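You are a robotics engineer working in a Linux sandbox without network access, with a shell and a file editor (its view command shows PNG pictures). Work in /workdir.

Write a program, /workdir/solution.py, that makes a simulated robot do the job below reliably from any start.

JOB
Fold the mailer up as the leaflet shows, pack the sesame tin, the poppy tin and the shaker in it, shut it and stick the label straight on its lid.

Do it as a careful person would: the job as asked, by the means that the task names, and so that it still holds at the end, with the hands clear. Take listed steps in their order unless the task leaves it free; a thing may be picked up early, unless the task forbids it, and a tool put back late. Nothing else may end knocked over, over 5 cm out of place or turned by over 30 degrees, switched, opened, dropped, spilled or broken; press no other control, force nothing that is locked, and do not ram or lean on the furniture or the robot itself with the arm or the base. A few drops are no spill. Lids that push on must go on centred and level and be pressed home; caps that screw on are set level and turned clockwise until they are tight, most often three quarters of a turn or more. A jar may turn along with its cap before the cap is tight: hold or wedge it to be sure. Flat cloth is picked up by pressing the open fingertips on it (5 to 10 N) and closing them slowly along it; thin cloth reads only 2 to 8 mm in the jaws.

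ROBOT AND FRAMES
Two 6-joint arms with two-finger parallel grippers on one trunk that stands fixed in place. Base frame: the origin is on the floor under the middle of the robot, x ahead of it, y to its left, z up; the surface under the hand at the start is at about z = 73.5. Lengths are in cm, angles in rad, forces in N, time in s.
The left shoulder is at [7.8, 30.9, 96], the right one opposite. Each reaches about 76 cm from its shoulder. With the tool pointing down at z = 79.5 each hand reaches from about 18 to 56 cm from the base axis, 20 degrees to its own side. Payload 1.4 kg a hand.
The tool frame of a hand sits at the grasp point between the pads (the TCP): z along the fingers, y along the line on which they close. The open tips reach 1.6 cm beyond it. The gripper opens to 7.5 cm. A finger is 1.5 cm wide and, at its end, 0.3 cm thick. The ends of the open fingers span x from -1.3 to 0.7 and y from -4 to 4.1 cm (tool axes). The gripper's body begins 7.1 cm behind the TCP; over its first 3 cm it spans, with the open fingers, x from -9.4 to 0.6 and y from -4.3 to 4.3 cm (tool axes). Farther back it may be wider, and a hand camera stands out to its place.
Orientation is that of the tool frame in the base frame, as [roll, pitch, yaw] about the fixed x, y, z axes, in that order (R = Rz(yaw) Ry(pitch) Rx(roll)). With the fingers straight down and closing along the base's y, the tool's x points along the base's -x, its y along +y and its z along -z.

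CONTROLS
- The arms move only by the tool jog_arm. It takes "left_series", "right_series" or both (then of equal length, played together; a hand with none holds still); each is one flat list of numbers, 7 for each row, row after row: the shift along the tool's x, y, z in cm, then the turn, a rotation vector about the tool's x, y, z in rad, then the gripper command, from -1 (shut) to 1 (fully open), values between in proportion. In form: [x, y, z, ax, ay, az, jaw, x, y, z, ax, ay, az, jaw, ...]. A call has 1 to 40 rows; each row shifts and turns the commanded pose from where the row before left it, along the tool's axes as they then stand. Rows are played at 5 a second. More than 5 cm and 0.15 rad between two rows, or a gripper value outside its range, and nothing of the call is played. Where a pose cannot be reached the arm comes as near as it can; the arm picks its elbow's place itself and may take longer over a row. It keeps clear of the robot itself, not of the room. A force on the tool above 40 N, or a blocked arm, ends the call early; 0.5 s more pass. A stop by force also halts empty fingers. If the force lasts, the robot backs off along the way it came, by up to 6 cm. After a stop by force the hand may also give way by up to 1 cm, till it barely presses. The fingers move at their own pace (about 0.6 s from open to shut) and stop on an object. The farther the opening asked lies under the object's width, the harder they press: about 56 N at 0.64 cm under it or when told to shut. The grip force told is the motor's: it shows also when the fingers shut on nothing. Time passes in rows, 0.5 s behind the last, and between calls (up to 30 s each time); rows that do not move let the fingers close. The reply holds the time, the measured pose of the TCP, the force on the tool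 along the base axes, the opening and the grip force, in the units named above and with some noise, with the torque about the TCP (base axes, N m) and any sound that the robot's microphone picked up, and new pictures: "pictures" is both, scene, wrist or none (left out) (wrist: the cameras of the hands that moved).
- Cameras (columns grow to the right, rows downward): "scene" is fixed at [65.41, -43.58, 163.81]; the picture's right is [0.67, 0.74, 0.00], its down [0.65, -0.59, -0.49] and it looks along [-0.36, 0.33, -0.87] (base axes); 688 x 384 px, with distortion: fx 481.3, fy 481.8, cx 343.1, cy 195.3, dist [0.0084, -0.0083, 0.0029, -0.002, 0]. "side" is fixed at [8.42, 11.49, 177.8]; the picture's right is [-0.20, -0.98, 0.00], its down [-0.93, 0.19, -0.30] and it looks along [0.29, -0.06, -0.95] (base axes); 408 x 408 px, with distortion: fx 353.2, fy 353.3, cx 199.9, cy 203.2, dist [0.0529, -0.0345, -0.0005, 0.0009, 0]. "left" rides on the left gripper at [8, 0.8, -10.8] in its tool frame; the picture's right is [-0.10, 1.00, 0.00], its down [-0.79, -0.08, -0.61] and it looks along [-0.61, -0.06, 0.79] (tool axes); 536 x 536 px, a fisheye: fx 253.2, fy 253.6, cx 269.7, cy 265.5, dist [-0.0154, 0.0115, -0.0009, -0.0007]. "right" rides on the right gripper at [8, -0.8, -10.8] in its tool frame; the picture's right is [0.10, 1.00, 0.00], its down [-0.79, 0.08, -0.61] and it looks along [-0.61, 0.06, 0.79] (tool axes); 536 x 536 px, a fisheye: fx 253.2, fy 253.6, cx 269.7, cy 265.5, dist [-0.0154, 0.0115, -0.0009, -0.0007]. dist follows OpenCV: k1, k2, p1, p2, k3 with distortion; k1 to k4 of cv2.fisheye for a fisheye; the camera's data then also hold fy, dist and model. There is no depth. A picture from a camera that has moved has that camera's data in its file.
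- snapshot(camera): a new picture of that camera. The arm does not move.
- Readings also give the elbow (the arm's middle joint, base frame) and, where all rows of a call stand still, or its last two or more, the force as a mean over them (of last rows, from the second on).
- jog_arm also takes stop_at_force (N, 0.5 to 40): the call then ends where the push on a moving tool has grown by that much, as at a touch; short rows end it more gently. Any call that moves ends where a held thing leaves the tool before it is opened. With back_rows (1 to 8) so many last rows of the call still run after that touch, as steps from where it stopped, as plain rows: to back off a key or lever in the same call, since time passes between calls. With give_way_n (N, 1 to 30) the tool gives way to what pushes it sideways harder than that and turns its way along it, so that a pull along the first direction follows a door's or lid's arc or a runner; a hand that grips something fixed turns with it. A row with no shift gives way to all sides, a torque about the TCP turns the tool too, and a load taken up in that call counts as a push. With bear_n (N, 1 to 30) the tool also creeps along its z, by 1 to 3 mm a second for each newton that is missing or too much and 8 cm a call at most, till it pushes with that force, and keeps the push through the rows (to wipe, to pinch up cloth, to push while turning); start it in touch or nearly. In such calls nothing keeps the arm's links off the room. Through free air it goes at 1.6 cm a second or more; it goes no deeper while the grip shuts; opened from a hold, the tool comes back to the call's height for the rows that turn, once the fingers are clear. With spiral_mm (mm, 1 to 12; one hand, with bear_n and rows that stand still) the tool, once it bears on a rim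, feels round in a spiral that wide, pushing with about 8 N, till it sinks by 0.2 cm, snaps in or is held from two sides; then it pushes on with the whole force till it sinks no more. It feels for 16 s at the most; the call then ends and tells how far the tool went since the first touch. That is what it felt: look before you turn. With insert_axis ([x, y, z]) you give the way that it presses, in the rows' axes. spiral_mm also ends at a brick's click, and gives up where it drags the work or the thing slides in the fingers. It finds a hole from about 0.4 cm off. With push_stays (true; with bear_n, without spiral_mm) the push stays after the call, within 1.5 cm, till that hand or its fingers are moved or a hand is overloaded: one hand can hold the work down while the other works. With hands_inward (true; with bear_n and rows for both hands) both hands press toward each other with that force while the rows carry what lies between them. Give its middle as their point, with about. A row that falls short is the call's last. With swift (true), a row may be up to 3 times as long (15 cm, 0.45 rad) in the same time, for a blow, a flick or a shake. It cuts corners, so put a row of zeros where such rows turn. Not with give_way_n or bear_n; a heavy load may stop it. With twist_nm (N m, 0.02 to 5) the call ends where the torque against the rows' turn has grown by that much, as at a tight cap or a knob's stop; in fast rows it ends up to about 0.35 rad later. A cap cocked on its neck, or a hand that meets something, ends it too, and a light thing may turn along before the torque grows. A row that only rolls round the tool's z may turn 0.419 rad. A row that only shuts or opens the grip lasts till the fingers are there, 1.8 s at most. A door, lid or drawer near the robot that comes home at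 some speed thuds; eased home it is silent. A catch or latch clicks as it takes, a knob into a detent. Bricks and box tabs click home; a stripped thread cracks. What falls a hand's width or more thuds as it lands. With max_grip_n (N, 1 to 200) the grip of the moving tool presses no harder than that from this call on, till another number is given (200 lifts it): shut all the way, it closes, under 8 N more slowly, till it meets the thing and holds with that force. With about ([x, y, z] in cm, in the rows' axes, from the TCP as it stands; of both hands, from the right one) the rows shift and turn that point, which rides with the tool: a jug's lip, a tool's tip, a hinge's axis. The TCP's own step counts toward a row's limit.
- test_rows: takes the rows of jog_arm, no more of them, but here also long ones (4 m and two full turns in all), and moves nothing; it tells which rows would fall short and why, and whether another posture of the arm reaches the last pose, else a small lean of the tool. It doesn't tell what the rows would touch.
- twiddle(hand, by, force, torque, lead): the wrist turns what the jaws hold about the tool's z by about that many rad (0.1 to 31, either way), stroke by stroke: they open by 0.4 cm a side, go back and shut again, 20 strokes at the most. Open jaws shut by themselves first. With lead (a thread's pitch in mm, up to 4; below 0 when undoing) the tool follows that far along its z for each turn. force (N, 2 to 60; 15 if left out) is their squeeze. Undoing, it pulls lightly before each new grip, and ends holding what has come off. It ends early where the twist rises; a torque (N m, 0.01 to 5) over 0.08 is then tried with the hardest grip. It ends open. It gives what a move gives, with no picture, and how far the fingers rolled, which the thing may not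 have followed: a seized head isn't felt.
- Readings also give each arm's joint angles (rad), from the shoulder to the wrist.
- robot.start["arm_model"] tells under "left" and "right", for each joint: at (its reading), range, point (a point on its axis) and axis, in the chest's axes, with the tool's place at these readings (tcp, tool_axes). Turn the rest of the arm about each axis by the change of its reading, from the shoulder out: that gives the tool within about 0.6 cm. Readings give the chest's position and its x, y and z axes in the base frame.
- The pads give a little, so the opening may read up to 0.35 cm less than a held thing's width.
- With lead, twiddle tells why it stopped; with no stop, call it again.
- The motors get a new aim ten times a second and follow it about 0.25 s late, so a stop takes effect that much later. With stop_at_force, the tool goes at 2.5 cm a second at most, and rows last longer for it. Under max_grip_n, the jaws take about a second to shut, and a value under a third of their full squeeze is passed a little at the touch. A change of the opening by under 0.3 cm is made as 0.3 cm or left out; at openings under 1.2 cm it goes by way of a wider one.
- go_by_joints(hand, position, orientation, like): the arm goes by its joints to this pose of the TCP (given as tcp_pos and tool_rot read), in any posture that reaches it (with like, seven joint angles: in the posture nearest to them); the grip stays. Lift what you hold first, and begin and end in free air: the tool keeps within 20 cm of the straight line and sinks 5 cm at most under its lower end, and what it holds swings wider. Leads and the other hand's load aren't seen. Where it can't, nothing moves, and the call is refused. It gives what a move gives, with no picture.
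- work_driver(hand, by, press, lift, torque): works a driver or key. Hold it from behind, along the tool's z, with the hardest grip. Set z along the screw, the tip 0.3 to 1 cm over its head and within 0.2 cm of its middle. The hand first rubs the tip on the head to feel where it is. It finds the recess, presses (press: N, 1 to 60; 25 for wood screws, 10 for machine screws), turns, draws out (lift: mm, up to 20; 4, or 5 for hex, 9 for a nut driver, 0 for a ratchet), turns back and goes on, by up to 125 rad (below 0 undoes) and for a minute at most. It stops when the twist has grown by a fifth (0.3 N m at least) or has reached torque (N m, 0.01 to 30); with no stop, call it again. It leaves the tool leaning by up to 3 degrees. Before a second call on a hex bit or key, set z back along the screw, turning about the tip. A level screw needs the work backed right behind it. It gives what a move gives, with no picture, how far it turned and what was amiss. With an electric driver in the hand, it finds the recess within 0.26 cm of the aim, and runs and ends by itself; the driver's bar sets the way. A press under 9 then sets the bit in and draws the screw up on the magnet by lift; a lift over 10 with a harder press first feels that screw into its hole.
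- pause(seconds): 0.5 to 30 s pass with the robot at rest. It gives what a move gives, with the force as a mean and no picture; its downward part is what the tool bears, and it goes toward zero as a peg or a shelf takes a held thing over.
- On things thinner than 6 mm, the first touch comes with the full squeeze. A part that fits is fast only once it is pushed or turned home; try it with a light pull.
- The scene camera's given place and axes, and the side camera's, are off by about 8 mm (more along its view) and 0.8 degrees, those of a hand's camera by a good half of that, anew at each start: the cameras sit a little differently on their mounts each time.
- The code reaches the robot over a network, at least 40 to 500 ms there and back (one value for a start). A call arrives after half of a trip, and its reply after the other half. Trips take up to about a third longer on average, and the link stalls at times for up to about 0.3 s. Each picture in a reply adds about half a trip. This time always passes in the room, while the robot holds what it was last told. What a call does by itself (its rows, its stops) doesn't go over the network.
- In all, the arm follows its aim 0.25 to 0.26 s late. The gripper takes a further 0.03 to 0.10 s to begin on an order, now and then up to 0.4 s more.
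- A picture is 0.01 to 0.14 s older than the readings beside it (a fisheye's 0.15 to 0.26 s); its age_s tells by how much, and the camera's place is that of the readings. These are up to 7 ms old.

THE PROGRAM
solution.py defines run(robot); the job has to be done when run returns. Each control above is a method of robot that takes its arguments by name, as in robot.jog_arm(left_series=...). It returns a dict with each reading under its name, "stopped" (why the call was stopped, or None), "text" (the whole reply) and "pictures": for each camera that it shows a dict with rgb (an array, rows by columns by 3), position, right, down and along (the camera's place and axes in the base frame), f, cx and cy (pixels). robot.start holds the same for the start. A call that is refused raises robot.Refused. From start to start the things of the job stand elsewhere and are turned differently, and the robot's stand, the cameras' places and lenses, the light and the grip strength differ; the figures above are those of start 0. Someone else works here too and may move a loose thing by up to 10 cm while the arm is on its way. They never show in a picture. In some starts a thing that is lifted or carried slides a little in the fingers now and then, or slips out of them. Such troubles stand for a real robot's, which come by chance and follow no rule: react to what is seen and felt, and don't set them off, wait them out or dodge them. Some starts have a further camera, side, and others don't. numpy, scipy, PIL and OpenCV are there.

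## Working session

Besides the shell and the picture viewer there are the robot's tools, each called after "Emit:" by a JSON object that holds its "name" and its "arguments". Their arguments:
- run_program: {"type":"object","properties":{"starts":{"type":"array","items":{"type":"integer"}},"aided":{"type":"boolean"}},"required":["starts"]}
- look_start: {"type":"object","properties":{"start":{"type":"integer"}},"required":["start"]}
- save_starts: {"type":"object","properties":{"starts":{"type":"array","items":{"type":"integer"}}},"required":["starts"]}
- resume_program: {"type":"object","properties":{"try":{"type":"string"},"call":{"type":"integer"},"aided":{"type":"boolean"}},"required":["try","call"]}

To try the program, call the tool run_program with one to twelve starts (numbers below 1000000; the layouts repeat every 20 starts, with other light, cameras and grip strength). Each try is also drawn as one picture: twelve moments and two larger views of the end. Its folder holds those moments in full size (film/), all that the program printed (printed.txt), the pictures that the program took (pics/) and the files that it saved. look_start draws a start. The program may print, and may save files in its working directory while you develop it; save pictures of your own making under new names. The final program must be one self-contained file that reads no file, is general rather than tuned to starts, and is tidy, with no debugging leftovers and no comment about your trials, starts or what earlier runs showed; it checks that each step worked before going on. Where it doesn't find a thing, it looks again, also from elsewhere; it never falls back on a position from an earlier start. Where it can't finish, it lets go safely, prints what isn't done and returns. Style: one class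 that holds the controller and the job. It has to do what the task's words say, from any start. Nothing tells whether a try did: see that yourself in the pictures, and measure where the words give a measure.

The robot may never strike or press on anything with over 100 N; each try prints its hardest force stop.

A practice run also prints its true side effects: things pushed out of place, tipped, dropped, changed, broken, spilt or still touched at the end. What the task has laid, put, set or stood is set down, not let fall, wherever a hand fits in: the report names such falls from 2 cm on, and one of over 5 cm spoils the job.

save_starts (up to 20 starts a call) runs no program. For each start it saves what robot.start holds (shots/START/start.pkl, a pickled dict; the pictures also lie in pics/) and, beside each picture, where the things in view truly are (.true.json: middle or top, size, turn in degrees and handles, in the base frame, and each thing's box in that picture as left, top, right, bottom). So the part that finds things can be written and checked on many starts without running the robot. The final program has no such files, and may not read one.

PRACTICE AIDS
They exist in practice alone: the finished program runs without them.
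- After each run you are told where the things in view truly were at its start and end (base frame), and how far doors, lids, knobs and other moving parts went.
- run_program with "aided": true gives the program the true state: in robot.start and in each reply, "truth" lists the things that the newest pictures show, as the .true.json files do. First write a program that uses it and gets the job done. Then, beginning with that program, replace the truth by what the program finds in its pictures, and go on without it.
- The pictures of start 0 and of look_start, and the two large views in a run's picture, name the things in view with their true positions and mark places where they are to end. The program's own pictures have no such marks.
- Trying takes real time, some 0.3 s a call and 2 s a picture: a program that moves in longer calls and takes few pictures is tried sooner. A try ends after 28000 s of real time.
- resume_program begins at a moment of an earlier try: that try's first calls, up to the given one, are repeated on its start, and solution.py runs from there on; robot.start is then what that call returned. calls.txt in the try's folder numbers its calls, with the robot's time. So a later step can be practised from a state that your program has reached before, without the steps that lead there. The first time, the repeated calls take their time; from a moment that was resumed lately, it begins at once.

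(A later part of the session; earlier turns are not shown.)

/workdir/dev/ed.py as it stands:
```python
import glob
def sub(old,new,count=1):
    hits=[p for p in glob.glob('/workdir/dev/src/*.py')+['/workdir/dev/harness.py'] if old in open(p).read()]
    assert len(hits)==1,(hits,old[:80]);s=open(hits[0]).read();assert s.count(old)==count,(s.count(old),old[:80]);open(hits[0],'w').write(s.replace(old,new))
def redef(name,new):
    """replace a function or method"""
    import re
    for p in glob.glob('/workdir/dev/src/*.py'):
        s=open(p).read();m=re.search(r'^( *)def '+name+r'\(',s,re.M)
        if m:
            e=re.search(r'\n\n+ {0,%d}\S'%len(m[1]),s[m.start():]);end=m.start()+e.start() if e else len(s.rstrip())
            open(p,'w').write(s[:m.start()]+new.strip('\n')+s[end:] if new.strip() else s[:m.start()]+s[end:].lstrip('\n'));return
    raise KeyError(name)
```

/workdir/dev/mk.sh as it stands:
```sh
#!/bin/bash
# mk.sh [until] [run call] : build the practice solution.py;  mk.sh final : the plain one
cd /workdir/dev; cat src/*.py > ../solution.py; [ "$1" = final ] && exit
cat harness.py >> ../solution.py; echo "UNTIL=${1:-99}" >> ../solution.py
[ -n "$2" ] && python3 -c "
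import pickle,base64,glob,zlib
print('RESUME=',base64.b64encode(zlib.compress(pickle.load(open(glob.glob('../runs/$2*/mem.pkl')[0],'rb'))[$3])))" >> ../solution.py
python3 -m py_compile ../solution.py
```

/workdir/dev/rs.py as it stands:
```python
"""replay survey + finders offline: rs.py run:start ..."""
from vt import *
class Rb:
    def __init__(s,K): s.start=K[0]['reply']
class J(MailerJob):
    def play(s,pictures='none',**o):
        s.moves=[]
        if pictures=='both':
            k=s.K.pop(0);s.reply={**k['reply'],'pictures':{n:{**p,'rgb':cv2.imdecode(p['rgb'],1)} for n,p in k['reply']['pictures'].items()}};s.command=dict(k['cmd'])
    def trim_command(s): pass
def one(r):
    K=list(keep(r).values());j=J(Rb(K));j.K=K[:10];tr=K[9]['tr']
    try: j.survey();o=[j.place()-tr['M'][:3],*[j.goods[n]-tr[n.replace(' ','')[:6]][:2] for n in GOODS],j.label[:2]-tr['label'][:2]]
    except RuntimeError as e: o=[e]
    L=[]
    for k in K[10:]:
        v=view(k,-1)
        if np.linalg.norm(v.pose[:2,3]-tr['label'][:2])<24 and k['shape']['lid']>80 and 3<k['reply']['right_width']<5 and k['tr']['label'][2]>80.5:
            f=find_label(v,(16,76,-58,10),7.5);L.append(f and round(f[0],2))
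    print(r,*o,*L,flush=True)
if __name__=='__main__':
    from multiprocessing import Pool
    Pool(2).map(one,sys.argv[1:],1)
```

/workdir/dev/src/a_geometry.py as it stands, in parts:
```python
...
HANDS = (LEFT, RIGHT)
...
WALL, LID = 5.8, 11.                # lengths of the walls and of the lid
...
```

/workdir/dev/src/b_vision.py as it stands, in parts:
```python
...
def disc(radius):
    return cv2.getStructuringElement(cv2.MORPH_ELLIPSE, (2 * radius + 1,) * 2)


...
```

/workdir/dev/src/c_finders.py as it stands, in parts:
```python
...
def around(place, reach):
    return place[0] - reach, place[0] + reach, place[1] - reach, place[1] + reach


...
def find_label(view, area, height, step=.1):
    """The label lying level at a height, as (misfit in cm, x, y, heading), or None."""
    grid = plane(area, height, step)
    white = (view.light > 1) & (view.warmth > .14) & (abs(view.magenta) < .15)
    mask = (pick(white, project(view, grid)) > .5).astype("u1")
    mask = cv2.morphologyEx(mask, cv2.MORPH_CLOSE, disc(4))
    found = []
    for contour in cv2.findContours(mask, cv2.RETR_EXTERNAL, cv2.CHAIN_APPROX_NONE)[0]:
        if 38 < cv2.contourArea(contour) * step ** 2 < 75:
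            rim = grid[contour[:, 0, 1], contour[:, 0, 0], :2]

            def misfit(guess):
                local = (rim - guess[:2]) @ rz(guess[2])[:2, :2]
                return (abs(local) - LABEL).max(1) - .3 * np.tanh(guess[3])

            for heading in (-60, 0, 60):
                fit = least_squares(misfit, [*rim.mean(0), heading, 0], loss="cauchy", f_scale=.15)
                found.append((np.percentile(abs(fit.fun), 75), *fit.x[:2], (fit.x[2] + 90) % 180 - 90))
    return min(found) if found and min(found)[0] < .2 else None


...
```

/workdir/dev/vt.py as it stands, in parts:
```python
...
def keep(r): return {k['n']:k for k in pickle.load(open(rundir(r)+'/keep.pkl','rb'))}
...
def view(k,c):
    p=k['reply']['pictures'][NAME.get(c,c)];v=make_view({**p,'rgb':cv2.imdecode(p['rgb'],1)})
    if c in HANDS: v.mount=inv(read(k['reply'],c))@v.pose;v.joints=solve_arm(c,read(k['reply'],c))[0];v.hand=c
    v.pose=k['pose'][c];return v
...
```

View /workdir/dev/v.png

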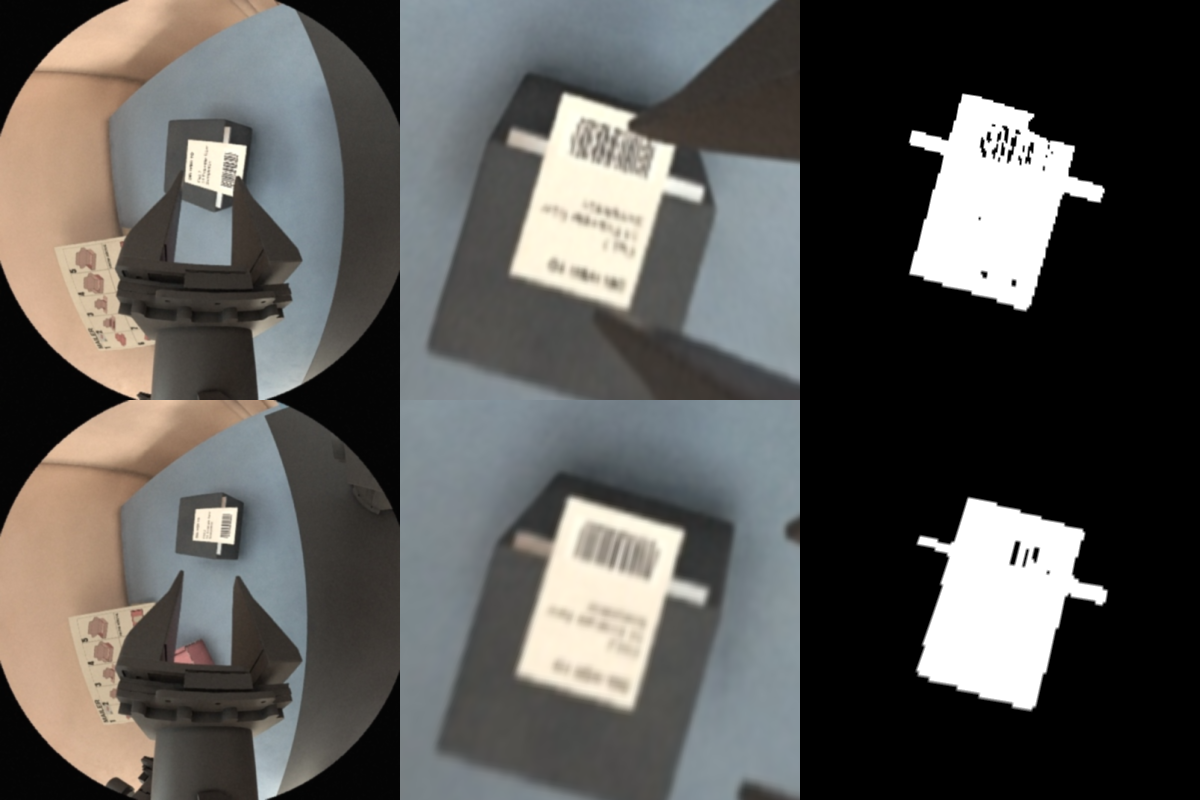

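```bash
cd /workdir/dev; cat > p.py <<'E'
from ed import *
sub('''    mask = cv2.morphologyEx(mask, cv2.MORPH_CLOSE, disc(4))
''','''    # Closing fills in the print; opening takes off the feeder's bright bar.
    mask = cv2.morphologyEx(cv2.morphologyEx(mask, cv2.MORPH_CLOSE, disc(8)), cv2.MORPH_OPEN, disc(6))
''')
E
python3 p.py; OMP_NUM_THREADS=1 python3 -W ignore rs.py 065:53 065:21 065:32 065:38 065:39 065:40 065:45 065:51 065:47 065:35
cat > t22.py <<'E'
from vt import *
for r in (21,32,38,39,40,45,51,53):
    K=keep('065:%d'%r);k=K[max(K)];sh=k.get('fit',k['shape'])
    print(r,[np.array(find_label(view(k,h),around((sh['x'],sh['y']),14),WALL)) for h in HANDS],k['tr']['label'],round(sh['yaw'],1))
E
python3 -W ignore t22.py
```

```text
065:21 [-0.04  0.01  0.28] [ 0.1 -0. ] [-0.1 -0.2] [0.1 0.3] [ 0.13 -0.09] 0.06
065:53 [ 0.01 -0.12 -0.29] [0.1 0.2] [ 0.3 -0. ] [-0.1 -0. ] [-0.   -0.27] 0.15 0.11 0.14 0.11 0.15 0.11
065:32 [ 0.02 -0.01  0.56] [0.2 0.4] [ 0.1 -0. ] [-0.1 -0. ] [ 0.07 -0.14] 0.05
065:38 [-0.04 -0.02 -0.32] [ 0.5 -0.3] [ 0.1 -0. ] [-0. -0.] [ 0.22 -0.2 ] 0.08
065:39 [ 0.04  0.03 -0.09] [0.2 0.1] [0.7 0.3] [ 0.4 -0. ] [-0.19 -0.17] 0.06
065:40 [ 0.04 -0.1   0.21] [0.5 0.2] [ 0.2 -0.2] [-0.   0.4] [ 0.29 -0.15] 0.07
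065:45 [-0.    0.03 -0.06] [0.4 0.2] [-0.3  0.1] [-0.   0.3] [-0.26  0.17] 0.07
065:51 [-0.11 -0.09 -0.35] [-0.1 -0. ] [0.4 0.2] [0.1 0.1] [-0.04 -0.11] 0.08
065:47 [0.07 0.03 0.52] [-0.1  0.5] [-0.1  0.2] [0.1 0.1] [ 0.36 -0.09]
065:35 [-0.07 -0.01 -0.26] [0.2 0.2] [-0.5 -0. ] [-0.7 -0.4] [-0.15  0.11]
21 [array([ 0.14, 46.16,  3.65, 24.61]), array(None, dtype=object)] (45.8, 3.6, 79.4, 27.0, 2) 27.6
32 [array([ 0.15, 45.68,  3.85, 24.16]), array([ 0.18, 46.12,  3.56, 27.72])] (45.6, 3.4, 79.4, 27.0, 2) 26.2
38 [array([ 0.08, 46.01,  2.98, 22.97]), array([ 0.11, 46.08,  2.66, 26.19])] (45.8, 2.8, 79.4, 26.0, 2) 26.8
39 [array([ 0.17, 46.63,  2.97, 21.91]), array([ 0.13, 46.57,  2.7 , 25.93])] (46.3, 2.8, 79.4, 26.0, 2) 26.7
40 [array([ 0.08, 46.25,  3.78, 25.15]), array([ 0.16, 46.61,  3.65, 28.61])] (46.1, 3.4, 79.4, 28.0, 2) 27.5
45 [array([ 0.14, 46.16,  3.97, 24.78]), array(None, dtype=object)] (45.9, 3.7, 79.4, 27.0, 2) 27.1
51 [array([ 0.07, 46.16,  2.64, 24.35]), array(None, dtype=object)] (45.7, 2.6, 79.4, 27.0, 2) 26.5
53 [array([ 0.09, 46.53,  2.87, 25.41]), array(None, dtype=object)] (46.2, 3.0, 79.4, 28.0, 2) 27.8
```

```bash
cd /workdir/dev; cat > p.py <<'E'
from ed import *
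sub("min(found)[0] < .2 else","min(found)[0] < .3 else")
E
python3 p.py; ./mk.sh; cp -r src src_066
```

```text
(no output)
```

Emit:
{"name": "run_program", "arguments": {"starts": [35,43,44,47,54,56,57,62,66,68,69,70], "aided": true}}

```text
start 35: the program ran to its end; ended at 535 s after 112 calls; force stops 0; side effects: none; picture: runs/067_start35/film.png
truly, at the start (base frame, cm): mailer middle [35.4, 6.1, 73.6], turned -102.0 degrees; sesame tin middle [48.6, 30.6, 74.7], turned 19.0 degrees; mailer inside top [35.8, 6.1, 73.8], turned -102.0 degrees; poppy tin middle [61.1, 30.6, 74.7], turned 165.0 degrees; shaker middle [65.7, 39.2, 75.2], turned -172.0 degrees; label middle [59.0, -25.9, 81.0], turned -83.0 degrees; mailer right front ear middle [24.4, -4.7, 73.6], turned to -0.0 degrees (shut 90.0, open 0.0); mailer front wall middle [27.0, 8.0, 73.6], turned to 0.0 degrees (shut 90.0, open 0.0); mailer right outer wall middle [32.4, -7.3, 73.6], turned to 0.0 degrees (shut 90.0, open 0.0); mailer right wall top middle [31.7, -10.4, 73.6], turned to 0.0 degrees (shut 90.0, open 0.0); mailer right inner wall middle [31.0, -13.5, 73.6], turned to 0.0 degrees (shut 90.0, open 0.0); mailer right back ear middle [40.8, -8.3, 73.6], turned to 0.0 degrees (shut 90.0, open 0.0); mailer back wall middle [43.7, 4.3, 73.6], turned to -0.0 degrees (shut 90.0, open 0.0); mailer left front ear middle [29.9, 20.6, 73.6], turned to -0.0 degrees (shut 90.0, open 0.0); mailer left outer wall middle [38.3, 19.6, 73.6], turned to 0.0 degrees (shut 90.0, open 0.0); mailer right lid wing middle [49.5, -9.1, 73.6], turned to 0.0 degrees (shut 90.0, open 0.0)
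truly, at the end (base frame, cm): mailer middle [31.6, 13.1, 78.0], turned -83.0 degrees; sesame tin middle [44.1, 49.3, 74.7], turned 46.0 degrees; mailer inside top [31.9, 13.2, 77.8], turned -83.0 degrees; poppy tin middle [33.6, 49.5, 74.7], turned -160.0 degrees; shaker middle [54.5, 49.4, 75.2], turned -158.0 degrees; label middle [59.0, -25.9, 81.0], turned -83.0 degrees; mailer left inner wall middle [35.1, 25.5, 82.2], turned to 67.3 degrees (shut 90.0, open 0.0); mailer left wall top middle [33.5, 27.9, 81.2], turned to 33.8 degrees (shut 90.0, open 0.0); mailer left front ear middle [30.4, 23.6, 82.6], turned to 89.8 degrees (shut 90.0, open 0.0); mailer left outer wall middle [31.8, 25.9, 79.5], turned to 52.3 degrees (shut 90.0, open 0.0); mailer right inner wall middle [35.8, -6.4, 79.5], turned to 1.2 degrees (shut 90.0, open 0.0); mailer left back ear middle [36.5, 24.9, 76.1], turned to 76.3 degrees (shut 90.0, open 0.0); mailer front wall middle [30.0, 12.9, 84.4], turned to 83.8 degrees (shut 90.0, open 0.0); mailer right wall top middle [34.8, -3.4, 78.9], turned to 1.2 degrees (shut 90.0, open 0.0); mailer right outer wall middle [33.8, -0.4, 78.4], turned to 13.7 degrees (shut 90.0, open 0.0); mailer left lid wing middle [45.0, 26.7, 73.7], turned to 0.0 degrees (shut 90.0, open 0.0)
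truly, parts that move: mailer right front ear turns from 90 (shut) to 0 (open) degrees: -0 at the start, -37.6 to 172.1 on the way, 98.2 at the end; mailer front wall turns from 90 (shut) to 0 (open) degrees: 0 at the start, 0 to 151.5 on the way, 83.8 at the end; mailer right outer wall turns from 90 (shut) to 0 (open) degrees: 0 at the start, 0 to 20.3 on the way, 13.7 at the end; mailer right wall top turns from 90 (shut) to 0 (open) degrees: 0 at the start, 0 to 1.9 on the way, 1.2 at the end; mailer right inner wall turns from 90 (shut) to 0 (open) degrees: 0 at the start, 0 to 1.8 on the way, 1.2 at the end; mailer right back ear turns from 90 (shut) to 0 (open) degrees: 0 at the start, 0 to 100.3 on the way, 88.1 at the end; mailer back wall turns from 90 (shut) to 0 (open) degrees: -0 at the start, -0 to 92.4 on the way, 79.2 at the end; mailer left front ear turns from 90 (shut) to 0 (open) degrees: -0 at the start, -37.6 to 172.1 on the way, 89.8 at the end
While trying to roll the left side wall: the side wall didn't roll over
While trying to roll the left side wall: the tabs didn't click

start 43: the program ran to its end; ended at 707 s after 160 calls; force stops 1, the hardest at 40 N; side effects: none; picture: runs/067_start43/film.png
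truly, at the start (base frame, cm): mailer middle [28.7, -6.7, 73.6], turned -89.0 degrees; sesame tin middle [53.0, 17.8, 74.7], turned 170.0 degrees; mailer inside top [29.1, -6.7, 73.8], turned -89.0 degrees; poppy tin middle [34.5, 28.9, 74.7], turned 106.0 degrees; shaker middle [47.1, 31.3, 75.2], turned 161.0 degrees; label middle [49.4, -38.8, 81.0], turned -71.0 degrees; mailer front wall middle [20.2, -6.9, 73.6], turned to -0.0 degrees (shut 90.0, open 0.0); mailer back wall middle [37.3, -6.5, 73.6], turned to -0.0 degrees (shut 90.0, open 0.0); mailer right outer wall middle [29.0, -20.5, 73.6], turned to 0.0 degrees (shut 90.0, open 0.0); mailer right front ear middle [20.6, -19.9, 73.6], turned to -0.0 degrees (shut 90.0, open 0.0); mailer right back ear middle [37.4, -19.5, 73.6], turned to 0.0 degrees (shut 90.0, open 0.0); mailer right wall top middle [29.1, -23.7, 73.6], turned to 0.0 degrees (shut 90.0, open 0.0); mailer left outer wall middle [28.4, 7.0, 73.6], turned to 0.0 degrees (shut 90.0, open 0.0); mailer left front ear middle [20.0, 6.1, 73.6], turned to -0.0 degrees (shut 90.0, open 0.0); mailer right inner wall middle [29.1, -26.9, 73.6], turned to 0.0 degrees (shut 90.0, open 0.0); mailer left back ear middle [36.8, 6.4, 73.6], turned to 0.0 degrees (shut 90.0, open 0.0)
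truly, at the end (base frame, cm): mailer middle [41.3, 7.5, 73.6], turned -79.0 degrees; sesame tin middle [43.6, 1.8, 75.0], turned 105.0 degrees; mailer inside top [41.7, 7.6, 73.8], turned -79.0 degrees; poppy tin middle [24.7, 43.9, 74.7], turned 120.0 degrees; shaker middle [43.2, 49.5, 75.2], turned -174.0 degrees; label middle [49.4, -38.8, 81.0], turned -71.0 degrees; mailer left lid wing middle [44.8, 20.2, 85.0], turned to 0.4 degrees (shut 90.0, open 0.0); mailer left wall top middle [39.3, 17.9, 79.5], turned to 80.6 degrees (shut 90.0, open 0.0); mailer right wall top middle [43.2, -2.8, 79.5], turned to 82.1 degrees (shut 90.0, open 0.0); mailer right lid wing middle [49.2, -3.0, 85.0], turned to 0.3 degrees (shut 90.0, open 0.0); mailer right front ear middle [40.1, -3.4, 76.5], turned to 89.5 degrees (shut 90.0, open 0.0); mailer left outer wall middle [39.3, 18.2, 76.6], turned to 89.6 degrees (shut 90.0, open 0.0); mailer right outer wall middle [43.3, -3.1, 76.6], turned to 89.6 degrees (shut 90.0, open 0.0); mailer left inner wall middle [39.4, 17.5, 76.7], turned to 98.6 degrees (shut 90.0, open 0.0); mailer right inner wall middle [43.2, -2.4, 76.7], turned to 97.1 degrees (shut 90.0, open 0.0); mailer left front ear middle [36.2, 17.3, 76.5], turned to 89.5 degrees (shut 90.0, open 0.0)
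truly, parts that move: mailer front wall turns from 90 (shut) to 0 (open) degrees: -0 at the start, -0 to 143.8 on the way, 89 at the end; mailer back wall turns from 90 (shut) to 0 (open) degrees: -0 at the start, -0 to 92.4 on the way, 89.4 at the end; mailer right outer wall turns from 90 (shut) to 0 (open) degrees: 0 at the start, 0 to 90.1 on the way, 89.6 at the end; mailer right front ear turns from 90 (shut) to 0 (open) degrees: -0 at the start, -15.8 to 172.1 on the way, 89.5 at the end; mailer right back ear turns from 90 (shut) to 0 (open) degrees: 0 at the start, 0 to 97.2 on the way, 89.6 at the end; mailer right wall top turns from 90 (shut) to 0 (open) degrees: 0 at the start, 0 to 94.5 on the way, 82.1 at the end; mailer left outer wall turns from 90 (shut) to 0 (open) degrees: 0 at the start, -0.1 to 90.3 on the way, 89.6 at the end; mailer left front ear turns from 90 (shut) to 0 (open) degrees: -0 at the start, -15.8 to 172.1 on the way, 89.5 at the end
While trying to crease the front wall: the front wall wasn't pressed down
While trying to crease the front wall: stopped in row 4 (left hand): the force on the tool passed its limit at 40 N (the readings are from after the stop); the commanded pose is now the measured one
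While trying to crease the front wall: the front wall wasn't pressed down
While trying to pack the poppy tin: the poppy tin has moved
While trying to pack the poppy tin: a pose was out of reach
While trying to pack the poppy tin: the poppy tin has moved
While trying to pack the poppy tin: a pose was out of reach
While trying to pack the poppy tin: a pose was out of reach

start 44: the program ran to its end; ended at 794 s after 157 calls; force stops 0; side effects: none; picture: runs/067_start44/film.png
truly, at the start (base frame, cm): mailer middle [26.8, 7.2, 73.6], turned -90.0 degrees; sesame tin middle [35.5, 43.1, 74.7], turned -73.0 degrees; mailer inside top [27.2, 7.2, 73.8], turned -90.0 degrees; poppy tin middle [33.3, 35.1, 74.7], turned 82.0 degrees; shaker middle [46.5, 34.9, 75.2], turned 67.0 degrees; label middle [34.9, -31.7, 81.0], turned -63.0 degrees; mailer right outer wall middle [26.8, -6.6, 73.6], turned to 0.0 degrees (shut 90.0, open 0.0); mailer right back ear middle [35.2, -5.8, 73.6], turned to 0.0 degrees (shut 90.0, open 0.0); mailer right wall top middle [26.8, -9.8, 73.6], turned to 0.0 degrees (shut 90.0, open 0.0); mailer back wall middle [35.4, 7.2, 73.6], turned to -0.0 degrees (shut 90.0, open 0.0); mailer right front ear middle [18.4, -5.8, 73.6], turned to -0.0 degrees (shut 90.0, open 0.0); mailer front wall middle [18.3, 7.2, 73.6], turned to 0.0 degrees (shut 90.0, open 0.0); mailer right inner wall middle [26.8, -13.0, 73.6], turned to 0.0 degrees (shut 90.0, open 0.0); mailer right lid wing middle [43.9, -4.7, 73.6], turned to 0.0 degrees (shut 90.0, open 0.0); mailer lid middle [43.8, 7.2, 73.6], turned to -0.0 degrees (shut 90.0, open 0.0); mailer left outer wall middle [26.9, 20.9, 73.6], turned to 0.0 degrees (shut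 90.0, open 0.0)
truly, at the end (base frame, cm): mailer middle [44.3, 5.5, 73.6], turned -63.0 degrees; sesame tin middle [48.2, 1.0, 75.0], turned -162.0 degrees; poppy tin middle [45.3, 6.6, 75.0], turned -13.0 degrees; shaker middle [41.9, 11.3, 75.5], turned 0.0 degrees; label middle [45.6, 3.4, 79.4], turned -63.0 degrees; mailer left wall top middle [39.5, 14.8, 79.5], turned to 80.3 degrees (shut 90.0, open 0.0); mailer left back ear middle [42.2, 16.3, 76.4], turned to 89.5 degrees (shut 90.0, open 0.0); mailer left outer wall middle [39.3, 15.1, 76.6], turned to 89.6 degrees (shut 90.0, open 0.0); mailer left inner wall middle [39.6, 14.5, 76.7], turned to 98.9 degrees (shut 90.0, open 0.0); mailer right front ear middle [46.3, -5.3, 76.4], turned to 89.8 degrees (shut 90.0, open 0.0); mailer left lid wing middle [40.1, 13.7, 77.1], turned to 102.8 degrees (shut 90.0, open 0.0); mailer right wall top middle [49.1, -3.9, 79.5], turned to 84.0 degrees (shut 90.0, open 0.0); mailer left front ear middle [36.6, 13.4, 76.4], turned to 89.7 degrees (shut 90.0, open 0.0); mailer right outer wall middle [49.3, -4.2, 76.6], turned to 89.6 degrees (shut 90.0, open 0.0); mailer right inner wall middle [48.9, -3.5, 76.7], turned to 95.2 degrees (shut 90.0, open 0.0); label feeder middle [38.2, -30.0, 77.2], turned -63.0 degrees
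truly, parts that move: mailer right outer wall turns from 90 (shut) to 0 (open) degrees: 0 at the start, 0 to 90 on the way, 89.6 at the end; mailer right back ear turns from 90 (shut) to 0 (open) degrees: 0 at the start, 0 to 91.4 on the way, 89.5 at the end; mailer right wall top turns from 90 (shut) to 0 (open) degrees: 0 at the start, 0 to 88.2 on the way, 84 at the end; mailer back wall turns from 90 (shut) to 0 (open) degrees: -0 at the start, -0 to 92.4 on the way, 91 at the end; mailer right front ear turns from 90 (shut) to 0 (open) degrees: -0 at the start, -42.2 to 172.1 on the way, 89.8 at the end; mailer front wall turns from 90 (shut) to 0 (open) degrees: 0 at the start, 0 to 152.9 on the way, 89.4 at the end; mailer right inner wall turns from 90 (shut) to 0 (open) degrees: 0 at the start, 0 to 110.5 on the way, 95.2 at the end; mailer right lid wing turns from 90 (shut) to 0 (open) degrees: 0 at the start, 0 to 172 on the way, 100.7 at the end
While trying to crease the lid: a wing didn't fold

start 47: the program ran to its end; ended at 860 s after 171 calls; force stops 0; side effects: none; picture: runs/067_start47/film.png
truly, at the start (base frame, cm): mailer middle [28.1, -4.4, 73.6], turned -114.0 degrees; sesame tin middle [63.5, 10.9, 74.7], turned 111.0 degrees; mailer inside top [28.4, -4.5, 73.8], turned -114.0 degrees; poppy tin middle [34.5, 29.2, 74.7], turned 3.0 degrees; shaker middle [50.5, 25.3, 75.2], turned 51.0 degrees; label middle [47.5, -36.8, 81.0], turned -83.0 degrees; mailer left inner wall middle [36.1, 14.1, 73.6], turned to 0.0 degrees (shut 90.0, open 0.0); mailer left wall top middle [34.9, 11.2, 73.6], turned to 0.0 degrees (shut 90.0, open 0.0); mailer right back ear middle [30.6, -19.6, 73.6], turned to 0.0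 degrees (shut 90.0, open 0.0); mailer left front ear middle [25.5, 10.9, 73.6], turned to -0.0 degrees (shut 90.0, open 0.0); mailer left outer wall middle [33.6, 8.2, 73.6], turned to 0.0 degrees (shut 90.0, open 0.0); mailer right outer wall middle [22.6, -17.0, 73.6], turned to 0.0 degrees (shut 90.0, open 0.0); mailer back wall middle [35.9, -7.8, 73.6], turned to -0.0 degrees (shut 90.0, open 0.0); mailer right wall top middle [21.3, -19.9, 73.6], turned to 0.0 degrees (shut 90.0, open 0.0); mailer right lid wing middle [38.9, -22.0, 73.6], turned to 0.0 degrees (shut 90.0, open 0.0); mailer right inner wall middle [20.0, -22.9, 73.6], turned to 0.0 degrees (shut 90.0, open 0.0)
truly, at the end (base frame, cm): mailer middle [43.6, 5.5, 73.6], turned -60.0 degrees; sesame tin middle [47.8, 0.7, 75.0], turned 69.0 degrees; mailer inside top [43.9, 5.7, 73.8], turned -60.0 degrees; poppy tin middle [44.6, 6.3, 75.0], turned -75.0 degrees; shaker middle [40.9, 11.1, 75.5], turned 0.0 degrees; label middle [44.8, 3.6, 79.4], turned -60.0 degrees; mailer left wall top middle [38.2, 14.6, 79.5], turned to 82.0 degrees (shut 90.0, open 0.0); mailer left back ear middle [40.9, 16.1, 76.4], turned to 89.5 degrees (shut 90.0, open 0.0); mailer left outer wall middle [38.1, 14.9, 76.6], turned to 89.6 degrees (shut 90.0, open 0.0); mailer left inner wall middle [38.4, 14.3, 76.7], turned to 97.2 degrees (shut 90.0, open 0.0); mailer left lid wing middle [38.9, 13.5, 77.1], turned to 103.1 degrees (shut 90.0, open 0.0); mailer right front ear middle [46.2, -5.2, 76.4], turned to 89.5 degrees (shut 90.0, open 0.0); mailer right wall top middle [48.9, -3.6, 79.5], turned to 84.1 degrees (shut 90.0, open 0.0); mailer left front ear middle [35.5, 13.0, 76.4], turned to 89.5 degrees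 (shut 90.0, open 0.0); mailer right outer wall middle [49.1, -3.8, 76.6], turned to 89.5 degrees (shut 90.0, open 0.0); mailer right inner wall middle [48.7, -3.2, 76.7], turned to 95.1 degrees (shut 90.0, open 0.0)
truly, parts that move: mailer left inner wall turns from 90 (shut) to 0 (open) degrees: 0 at the start, 0 to 111.1 on the way, 97.2 at the end; mailer left wall top turns from 90 (shut) to 0 (open) degrees: 0 at the start, 0 to 82.8 on the way, 82 at the end; mailer right back ear turns from 90 (shut) to 0 (open) degrees: 0 at the start, 0 to 91.1 on the way, 89.5 at the end; mailer left front ear turns from 90 (shut) to 0 (open) degrees: -0 at the start, -32.9 to 172.1 on the way, 89.5 at the end; mailer left outer wall turns from 90 (shut) to 0 (open) degrees: 0 at the start, 0 to 90 on the way, 89.6 at the end; mailer right outer wall turns from 90 (shut) to 0 (open) degrees: 0 at the start, 0 to 90.3 on the way, 89.5 at the end; mailer back wall turns from 90 (shut) to 0 (open) degrees: -0 at the start, -0 to 92.4 on the way, 91.1 at the end; mailer right wall top turns from 90 (shut) to 0 (open) degrees: 0 at the start, 0 to 84.2 on the way, 84.1 at the end
While trying to set the poppy tin aside: the poppy tin has moved

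start 54: the program ran to its end; ended at 781 s after 162 calls; force stops 0; side effects: none; picture: runs/067_start54/film.png
truly, at the start (base frame, cm): mailer middle [24.1, 1.3, 73.6], turned -102.0 degrees; sesame tin middle [39.5, 25.3, 74.7], turned -103.0 degrees; mailer inside top [24.5, 1.2, 73.8], turned -102.0 degrees; poppy tin middle [42.7, 34.9, 74.7], turned 168.0 degrees; shaker middle [55.3, 33.0, 75.2], turned -76.0 degrees; label middle [36.8, -28.6, 81.0], turned -123.0 degrees; mailer back wall middle [32.5, -0.5, 73.6], turned to -0.0 degrees (shut 90.0, open 0.0); mailer right back ear middle [29.7, -13.2, 73.6], turned to 0.0 degrees (shut 90.0, open 0.0); mailer right outer wall middle [21.3, -12.2, 73.6], turned to 0.0 degrees (shut 90.0, open 0.0); mailer right wall top middle [20.6, -15.4, 73.6], turned to 0.0 degrees (shut 90.0, open 0.0); mailer lid middle [40.7, -2.2, 73.6], turned to -0.0 degrees (shut 90.0, open 0.0); mailer right lid wing middle [38.4, -13.8, 73.6], turned to 0.0 degrees (shut 90.0, open 0.0); mailer front wall middle [15.7, 3.0, 73.6], turned to -0.0 degrees (shut 90.0, open 0.0); mailer right front ear middle [13.2, -9.7, 73.6], turned to -0.0 degrees (shut 90.0, open 0.0); mailer right inner wall middle [20.0, -18.5, 73.6], turned to 0.0 degrees (shut 90.0, open 0.0); mailer left back ear middle [35.0, 12.3, 73.6], turned to 0.0 degrees (shut 90.0, open 0.0)
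truly, at the end (base frame, cm): mailer middle [44.3, 5.3, 73.6], turned -62.0 degrees; sesame tin middle [47.9, 0.9, 75.0], turned -157.0 degrees; mailer inside top [44.7, 5.5, 73.8], turned -62.0 degrees; poppy tin middle [45.0, 6.4, 75.0], turned 97.0 degrees; shaker middle [42.1, 11.2, 75.5], turned -144.0 degrees; label middle [45.8, 2.7, 79.4], turned -62.0 degrees; mailer left wall top middle [39.4, 14.6, 79.5], turned to 83.1 degrees (shut 90.0, open 0.0); mailer left back ear middle [42.1, 16.0, 76.4], turned to 89.5 degrees (shut 90.0, open 0.0); mailer left outer wall middle [39.2, 14.8, 76.6], turned to 89.6 degrees (shut 90.0, open 0.0); mailer right front ear middle [46.4, -5.5, 76.4], turned to 89.7 degrees (shut 90.0, open 0.0); mailer right wall top middle [49.3, -4.0, 79.5], turned to 84.6 degrees (shut 90.0, open 0.0); mailer left inner wall middle [39.6, 14.2, 76.7], turned to 96.2 degrees (shut 90.0, open 0.0); mailer left lid wing middle [40.0, 13.5, 77.1], turned to 101.8 degrees (shut 90.0, open 0.0); mailer left front ear middle [36.6, 13.0, 76.4], turned to 89.6 degrees (shut 90.0, open 0.0); mailer right outer wall middle [49.4, -4.3, 76.6], turned to 89.5 degrees (shut 90.0, open 0.0); mailer right inner wall middle [49.1, -3.7, 76.7], turned to 94.6 degrees (shut 90.0, open 0.0)
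truly, parts that move: mailer back wall turns from 90 (shut) to 0 (open) degrees: -0 at the start, -0 to 92.4 on the way, 91.1 at the end; mailer right back ear turns from 90 (shut) to 0 (open) degrees: 0 at the start, 0 to 91.4 on the way, 89.5 at the end; mailer right outer wall turns from 90 (shut) to 0 (open) degrees: 0 at the start, 0 to 90 on the way, 89.5 at the end; mailer right wall top turns from 90 (shut) to 0 (open) degrees: 0 at the start, 0 to 87.4 on the way, 84.6 at the end; mailer lid turns from 90 (shut) to 0 (open) degrees: -0 at the start, -0.7 to 91.3 on the way, 91.3 at the end; mailer right lid wing turns from 90 (shut) to 0 (open) degrees: 0 at the start, 0 to 172 on the way, 100.5 at the end; mailer front wall turns from 90 (shut) to 0 (open) degrees: -0 at the start, -0 to 153.6 on the way, 89.3 at the end; mailer right front ear turns from 90 (shut) to 0 (open) degrees: -0 at the start, -44.5 to 172.1 on the way, 89.7 at the end

start 56: the program ran to its end; ended at 760 s after 158 calls; force stops 0; side effects: none; picture: runs/067_start56/film.png
truly, at the start (base frame, cm): mailer middle [28.3, -1.7, 73.6], turned -89.0 degrees; sesame tin middle [66.3, 25.2, 74.7], turned -146.0 degrees; mailer inside top [28.7, -1.7, 73.8], turned -89.0 degrees; poppy tin middle [54.9, 18.0, 74.7], turned -46.0 degrees; shaker middle [45.6, 27.9, 75.2], turned 151.0 degrees; label middle [48.3, -29.9, 81.0], turned -102.0 degrees; mailer back wall middle [36.9, -1.5, 73.6], turned to -0.0 degrees (shut 90.0, open 0.0); mailer right back ear middle [37.0, -14.5, 73.6], turned to 0.0 degrees (shut 90.0, open 0.0); mailer right outer wall middle [28.6, -15.4, 73.6], turned to 0.0 degrees (shut 90.0, open 0.0); mailer right wall top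 middle [28.7, -18.7, 73.6], turned to 0.0 degrees (shut 90.0, open 0.0); mailer lid middle [45.2, -1.3, 73.6], turned to -0.0 degrees (shut 90.0, open 0.0); mailer front wall middle [19.8, -1.9, 73.6], turned to -0.0 degrees (shut 90.0, open 0.0); mailer right lid wing middle [45.6, -13.1, 73.6], turned to 0.0 degrees (shut 90.0, open 0.0); mailer right front ear middle [20.2, -14.9, 73.6], turned to -0.0 degrees (shut 90.0, open 0.0); mailer right inner wall middle [28.8, -21.9, 73.6], turned to 0.0 degrees (shut 90.0, open 0.0); mailer left inner wall middle [27.8, 18.5, 73.6], turned to 0.0 degrees (shut 90.0, open 0.0)
truly, at the end (base frame, cm): mailer middle [44.4, 5.4, 73.6], turned -64.0 degrees; sesame tin middle [48.1, 0.1, 75.0], turned 162.0 degrees; poppy tin middle [44.9, 6.1, 75.0], turned -97.0 degrees; shaker middle [42.1, 10.8, 75.5], turned 89.0 degrees; label middle [45.9, 3.3, 79.4], turned -65.0 degrees; mailer left wall top middle [39.8, 14.9, 79.5], turned to 83.0 degrees (shut 90.0, open 0.0); mailer left back ear middle [42.6, 16.2, 76.4], turned to 89.5 degrees (shut 90.0, open 0.0); mailer left outer wall middle [39.7, 15.2, 76.6], turned to 89.6 degrees (shut 90.0, open 0.0); mailer right front ear middle [46.1, -5.5, 76.4], turned to 89.9 degrees (shut 90.0, open 0.0); mailer right wall top middle [49.0, -4.1, 79.5], turned to 84.5 degrees (shut 90.0, open 0.0); mailer left inner wall middle [40.0, 14.5, 76.7], turned to 96.3 degrees (shut 90.0, open 0.0); mailer left lid wing middle [40.4, 13.7, 77.1], turned to 103.2 degrees (shut 90.0, open 0.0); mailer left front ear middle [37.0, 13.4, 76.4], turned to 89.9 degrees (shut 90.0, open 0.0); mailer right outer wall middle [49.1, -4.4, 76.6], turned to 89.6 degrees (shut 90.0, open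 0.0); mailer right lid wing middle [48.6, -3.1, 77.1], turned to 95.4 degrees (shut 90.0, open 0.0); mailer right inner wall middle [48.8, -3.7, 76.7], turned to 94.7 degrees (shut 90.0, open 0.0)
truly, parts that move: mailer back wall turns from 90 (shut) to 0 (open) degrees: -0 at the start, -0 to 92.4 on the way, 91 at the end; mailer right back ear turns from 90 (shut) to 0 (open) degrees: 0 at the start, 0 to 91.3 on the way, 89.5 at the end; mailer right outer wall turns from 90 (shut) to 0 (open) degrees: 0 at the start, 0 to 90 on the way, 89.6 at the end; mailer right wall top turns from 90 (shut) to 0 (open) degrees: 0 at the start, 0 to 88.6 on the way, 84.5 at the end; mailer lid turns from 90 (shut) to 0 (open) degrees: -0 at the start, -1.3 to 91.4 on the way, 91.4 at the end; mailer front wall turns from 90 (shut) to 0 (open) degrees: -0 at the start, -0 to 152.1 on the way, 89.4 at the end; mailer right lid wing turns from 90 (shut) to 0 (open) degrees: 0 at the start, 0 to 172 on the way, 95.4 at the end; mailer right front ear turns from 90 (shut) to 0 (open) degrees: -0 at the start, -39.7 to 172.1 on the way, 89.9 at the end
While trying to pack the sesame tin: the sesame tin has moved

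start 57: the program ran to its end; ended at 754 s after 146 calls; force stops 0; side effects: none; picture: runs/067_start57/film.png
truly, at the start (base frame, cm): mailer middle [35.2, 12.8, 73.6], turned -79.0 degrees; sesame tin middle [66.7, 27.2, 74.7], turned -76.0 degrees; mailer inside top [35.6, 12.8, 73.8], turned -79.0 degrees; poppy tin middle [70.3, 38.1, 74.7], turned 177.0 degrees; shaker middle [47.2, 46.8, 75.2], turned 51.0 degrees; label middle [56.1, -16.1, 81.0], turned -64.0 degrees; mailer right front ear middle [29.5, -1.6, 73.6], turned to -0.0 degrees (shut 90.0, open 0.0); mailer left wall top middle [31.8, 29.4, 73.6], turned to 0.0 degrees (shut 90.0, open 0.0); mailer left inner wall middle [31.2, 32.5, 73.6], turned to 0.0 degrees (shut 90.0, open 0.0); mailer left outer wall middle [32.5, 26.2, 73.6], turned to 0.0 degrees (shut 90.0, open 0.0); mailer left back ear middle [40.9, 27.1, 73.6], turned to 0.0 degrees (shut 90.0, open 0.0); mailer right outer wall middle [37.9, -0.7, 73.6], turned to 0.0 degrees (shut 90.0, open 0.0); mailer front wall middle [26.8, 11.1, 73.6], turned to 0.0 degrees (shut 90.0, open 0.0); mailer right wall top middle [38.6, -3.9, 73.6], turned to 0.0 degrees (shut 90.0, open 0.0); mailer right inner wall middle [39.2, -7.0, 73.6], turned to 0.0 degrees (shut 90.0, open 0.0); mailer left front ear middle [24.4, 23.8, 73.6], turned to -0.0 degrees (shut 90.0, open 0.0)
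truly, at the end (base frame, cm): mailer middle [44.3, 5.5, 73.6], turned -63.0 degrees; sesame tin middle [47.8, 1.0, 75.0], turned -135.0 degrees; poppy tin middle [45.5, 6.0, 75.0], turned 105.0 degrees; label middle [45.3, 3.5, 79.4], turned -63.0 degrees; mailer left wall top middle [39.6, 14.9, 79.5], turned to 82.5 degrees (shut 90.0, open 0.0); mailer left back ear middle [42.3, 16.3, 76.4], turned to 89.5 degrees (shut 90.0, open 0.0); mailer left outer wall middle [39.4, 15.2, 76.6], turned to 89.6 degrees (shut 90.0, open 0.0); mailer left inner wall middle [39.7, 14.6, 76.7], turned to 96.7 degrees (shut 90.0, open 0.0); mailer right front ear middle [46.2, -5.3, 76.4], turned to 89.6 degrees (shut 90.0, open 0.0); mailer left lid wing middle [40.2, 13.8, 77.1], turned to 103.2 degrees (shut 90.0, open 0.0); mailer right wall top middle [49.0, -3.8, 79.5], turned to 82.8 degrees (shut 90.0, open 0.0); mailer left front ear middle [36.7, 13.5, 76.4], turned to 89.6 degrees (shut 90.0, open 0.0); mailer right outer wall middle [49.2, -4.1, 76.6], turned to 89.6 degrees (shut 90.0, open 0.0); mailer right inner wall middle [48.9, -3.5, 76.7], turned to 96.5 degrees (shut 90.0, open 0.0); mailer right lid wing middle [48.5, -2.7, 77.1], turned to 100.7 degrees (shut 90.0, open 0.0); mailer front wall middle [39.2, 3.0, 76.5], turned to 89.3 degrees (shut 90.0, open 0.0)
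truly, parts that move: mailer right front ear turns from 90 (shut) to 0 (open) degrees: -0 at the start, -43.6 to 172.1 on the way, 89.6 at the end; mailer left wall top turns from 90 (shut) to 0 (open) degrees: 0 at the start, 0 to 85.3 on the way, 82.5 at the end; mailer left inner wall turns from 90 (shut) to 0 (open) degrees: 0 at the start, 0 to 109.9 on the way, 96.7 at the end; mailer left outer wall turns from 90 (shut) to 0 (open) degrees: 0 at the start, -1.3 to 90.3 on the way, 89.6 at the end; mailer left back ear turns from 90 (shut) to 0 (open) degrees: 0 at the start, 0 to 91.2 on the way, 89.5 at the end; mailer right outer wall turns from 90 (shut) to 0 (open) degrees: 0 at the start, 0 to 90.1 on the way, 89.6 at the end; mailer front wall turns from 90 (shut) to 0 (open) degrees: 0 at the start, 0 to 153.2 on the way, 89.3 at the end; mailer right wall top turns from 90 (shut) to 0 (open) degrees: 0 at the start, 0 to 91.4 on the way, 82.8 at the end

start 62: the program ran to its end; ended at 687 s after 137 calls; force stops 1, the hardest at 40 N; side effects: none; picture: runs/067_start62/film.png
truly, at the start (base frame, cm): mailer middle [41.0, -12.2, 73.6], turned -61.0 degrees; sesame tin middle [65.4, 16.0, 74.7], turned 112.0 degrees; mailer inside top [41.4, -12.0, 73.8], turned -61.0 degrees; poppy tin middle [49.6, 25.2, 74.7], turned -139.0 degrees; shaker middle [59.8, 31.4, 75.2], turned -37.0 degrees; label middle [39.8, -41.1, 81.0], turned -62.0 degrees; label feeder middle [43.2, -39.3, 77.2], turned -62.0 degrees; mailer right front ear middle [40.0, -27.6, 73.6], turned to -0.0 degrees (shut 90.0, open 0.0); mailer right inner wall middle [50.8, -29.9, 73.6], turned to 0.0 degrees (shut 90.0, open 0.0); mailer right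 wall top middle [49.3, -27.1, 73.6], turned to 0.0 degrees (shut 90.0, open 0.0); mailer right outer wall middle [47.7, -24.2, 73.6], turned to 0.0 degrees (shut 90.0, open 0.0); mailer front wall middle [33.6, -16.3, 73.6], turned to 0.0 degrees (shut 90.0, open 0.0)
truly, at the end (base frame, cm): mailer middle [42.3, 8.2, 73.6], turned -102.0 degrees; sesame tin middle [33.1, 49.4, 74.7], turned 161.0 degrees; mailer inside top [42.7, 8.2, 73.8], turned -102.0 degrees; poppy tin middle [43.3, 49.3, 74.7], turned -107.0 degrees; shaker middle [53.8, 49.4, 75.2], turned -10.0 degrees; label middle [39.8, -41.1, 81.0], turned -62.0 degrees; mailer right inner wall middle [38.2, -10.9, 76.8], turned to 0.0 degrees (shut 90.0, open 0.0); mailer right wall top middle [38.8, -8.0, 75.7], turned to 0.4 degrees (shut 90.0, open 0.0); mailer left inner wall middle [44.9, 20.3, 79.9], turned to 74.1 degrees (shut 90.0, open 0.0); mailer left wall top middle [45.5, 22.7, 78.3], turned to 31.5 degrees (shut 90.0, open 0.0); mailer right outer wall middle [39.5, -5.0, 74.6], turned to 19.5 degrees (shut 90.0, open 0.0); mailer right front ear middle [37.1, -1.0, 76.4], turned to 98.9 degrees (shut 90.0, open 0.0); mailer left front ear middle [41.5, 19.2, 76.4], turned to 90.0 degrees (shut 90.0, open 0.0); mailer left outer wall middle [45.0, 20.8, 75.8], turned to 47.5 degrees (shut 90.0, open 0.0); mailer right back ear middle [46.0, -3.3, 77.4], turned to 89.1 degrees (shut 90.0, open 0.0); mailer front wall middle [36.8, 9.4, 76.5], turned to 90.5 degrees (shut 90.0, open 0.0)
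truly, parts that move: mailer right front ear turns from 90 (shut) to 0 (open) degrees: -0 at the start, -50.9 to 172.1 on the way, 98.9 at the end; mailer right inner wall turns from 90 (shut) to 0 (open) degrees: 0 at the start, 0 to 0 on the way, 0 at the end; mailer right wall top turns from 90 (shut) to 0 (open) degrees: 0 at the start, 0 to 0.5 on the way, 0.4 at the end; mailer right outer wall turns from 90 (shut) to 0 (open) degrees: 0 at the start, 0 to 21.4 on the way, 19.5 at the end; mailer front wall turns from 90 (shut) to 0 (open) degrees: 0 at the start, 0 to 155.5 on the way, 90.5 at the end; mailer left inner wall turns from 90 (shut) to 0 (open) degrees: 0 at the start, 0 to 145.7 on the way, 74.1 at the end; mailer left front ear turns from 90 (shut) to 0 (open) degrees: -0 at the start, -50.9 to 172.1 on the way, 90 at the end; mailer left wall top turns from 90 (shut) to 0 (open) degrees: 0 at the start, 0 to 60.9 on the way, 31.5 at the end
While trying to set the shaker aside: the shaker has moved
While trying to roll the left side wall: the tabs didn't click
While trying to roll the left side wall: the tabs didn't click
While trying to roll the left side wall: the tabs didn't click
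While trying to roll the left side wall: the mailer doesn't lie as it should
While trying to roll the left side wall: the mailer doesn't lie as it should

start 66: the program ran to its end; ended at 732 s after 153 calls; force stops 0; side effects: none; picture: runs/067_start66/film.png
truly, at the start (base frame, cm): mailer middle [22.5, 0.3, 73.6], turned -87.0 degrees; sesame tin middle [51.1, 24.9, 74.7], turned 3.0 degrees; mailer inside top [22.9, 0.3, 73.8], turned -87.0 degrees; poppy tin middle [40.0, 24.0, 74.7], turned 164.0 degrees; shaker middle [36.5, 38.8, 75.2], turned 117.0 degrees; label middle [32.5, -34.8, 81.0], turned -61.0 degrees; mailer back wall middle [31.0, 0.8, 73.6], turned to -0.0 degrees (shut 90.0, open 0.0); mailer right back ear middle [31.6, -12.2, 73.6], turned to 0.0 degrees (shut 90.0, open 0.0); mailer right outer wall middle [23.2, -13.4, 73.6], turned to 0.0 degrees (shut 90.0, open 0.0); mailer left lid wing middle [38.9, 13.0, 73.6], turned to 0.0 degrees (shut 90.0, open 0.0); mailer left back ear middle [30.2, 13.7, 73.6], turned to 0.0 degrees (shut 90.0, open 0.0); mailer left inner wall middle [21.4, 20.4, 73.6], turned to 0.0 degrees (shut 90.0, open 0.0); mailer right wall top middle [23.4, -16.7, 73.6], turned to 0.0 degrees (shut 90.0, open 0.0); mailer lid middle [39.4, 1.2, 73.6], turned to -0.0 degrees (shut 90.0, open 0.0); mailer front wall middle [14.0, -0.1, 73.6], turned to -0.0 degrees (shut 90.0, open 0.0); mailer left wall top middle [21.6, 17.3, 73.6], turned to 0.0 degrees (shut 90.0, open 0.0)
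truly, at the end (base frame, cm): mailer middle [44.0, 5.4, 73.6], turned -63.0 degrees; sesame tin middle [47.6, 0.6, 75.0], turned -54.0 degrees; mailer inside top [44.4, 5.6, 73.8], turned -63.0 degrees; poppy tin middle [43.9, 6.9, 75.0], turned 108.0 degrees; shaker middle [41.6, 11.2, 75.5], turned 35.0 degrees; label middle [45.6, 3.3, 79.4], turned -62.0 degrees; mailer left wall top middle [39.2, 14.8, 79.5], turned to 82.5 degrees (shut 90.0, open 0.0); mailer left back ear middle [42.0, 16.2, 76.4], turned to 89.5 degrees (shut 90.0, open 0.0); mailer left outer wall middle [39.1, 15.1, 76.6], turned to 89.6 degrees (shut 90.0, open 0.0); mailer left inner wall middle [39.4, 14.4, 76.7], turned to 96.7 degrees (shut 90.0, open 0.0); mailer left lid wing middle [39.9, 13.7, 77.1], turned to 102.4 degrees (shut 90.0, open 0.0); mailer right front ear middle [46.0, -5.4, 76.4], turned to 89.7 degrees (shut 90.0, open 0.0); mailer right wall top middle [48.9, -3.9, 79.5], turned to 83.3 degrees (shut 90.0, open 0.0); mailer right outer wall middle [49.0, -4.2, 76.6], turned to 89.6 degrees (shut 90.0, open 0.0); mailer right inner wall middle [48.7, -3.6, 76.7], turned to 95.9 degrees (shut 90.0, open 0.0); mailer right lid wing middle [48.4, -2.8, 77.1], turned to 100.5 degrees (shut 90.0, open 0.0)
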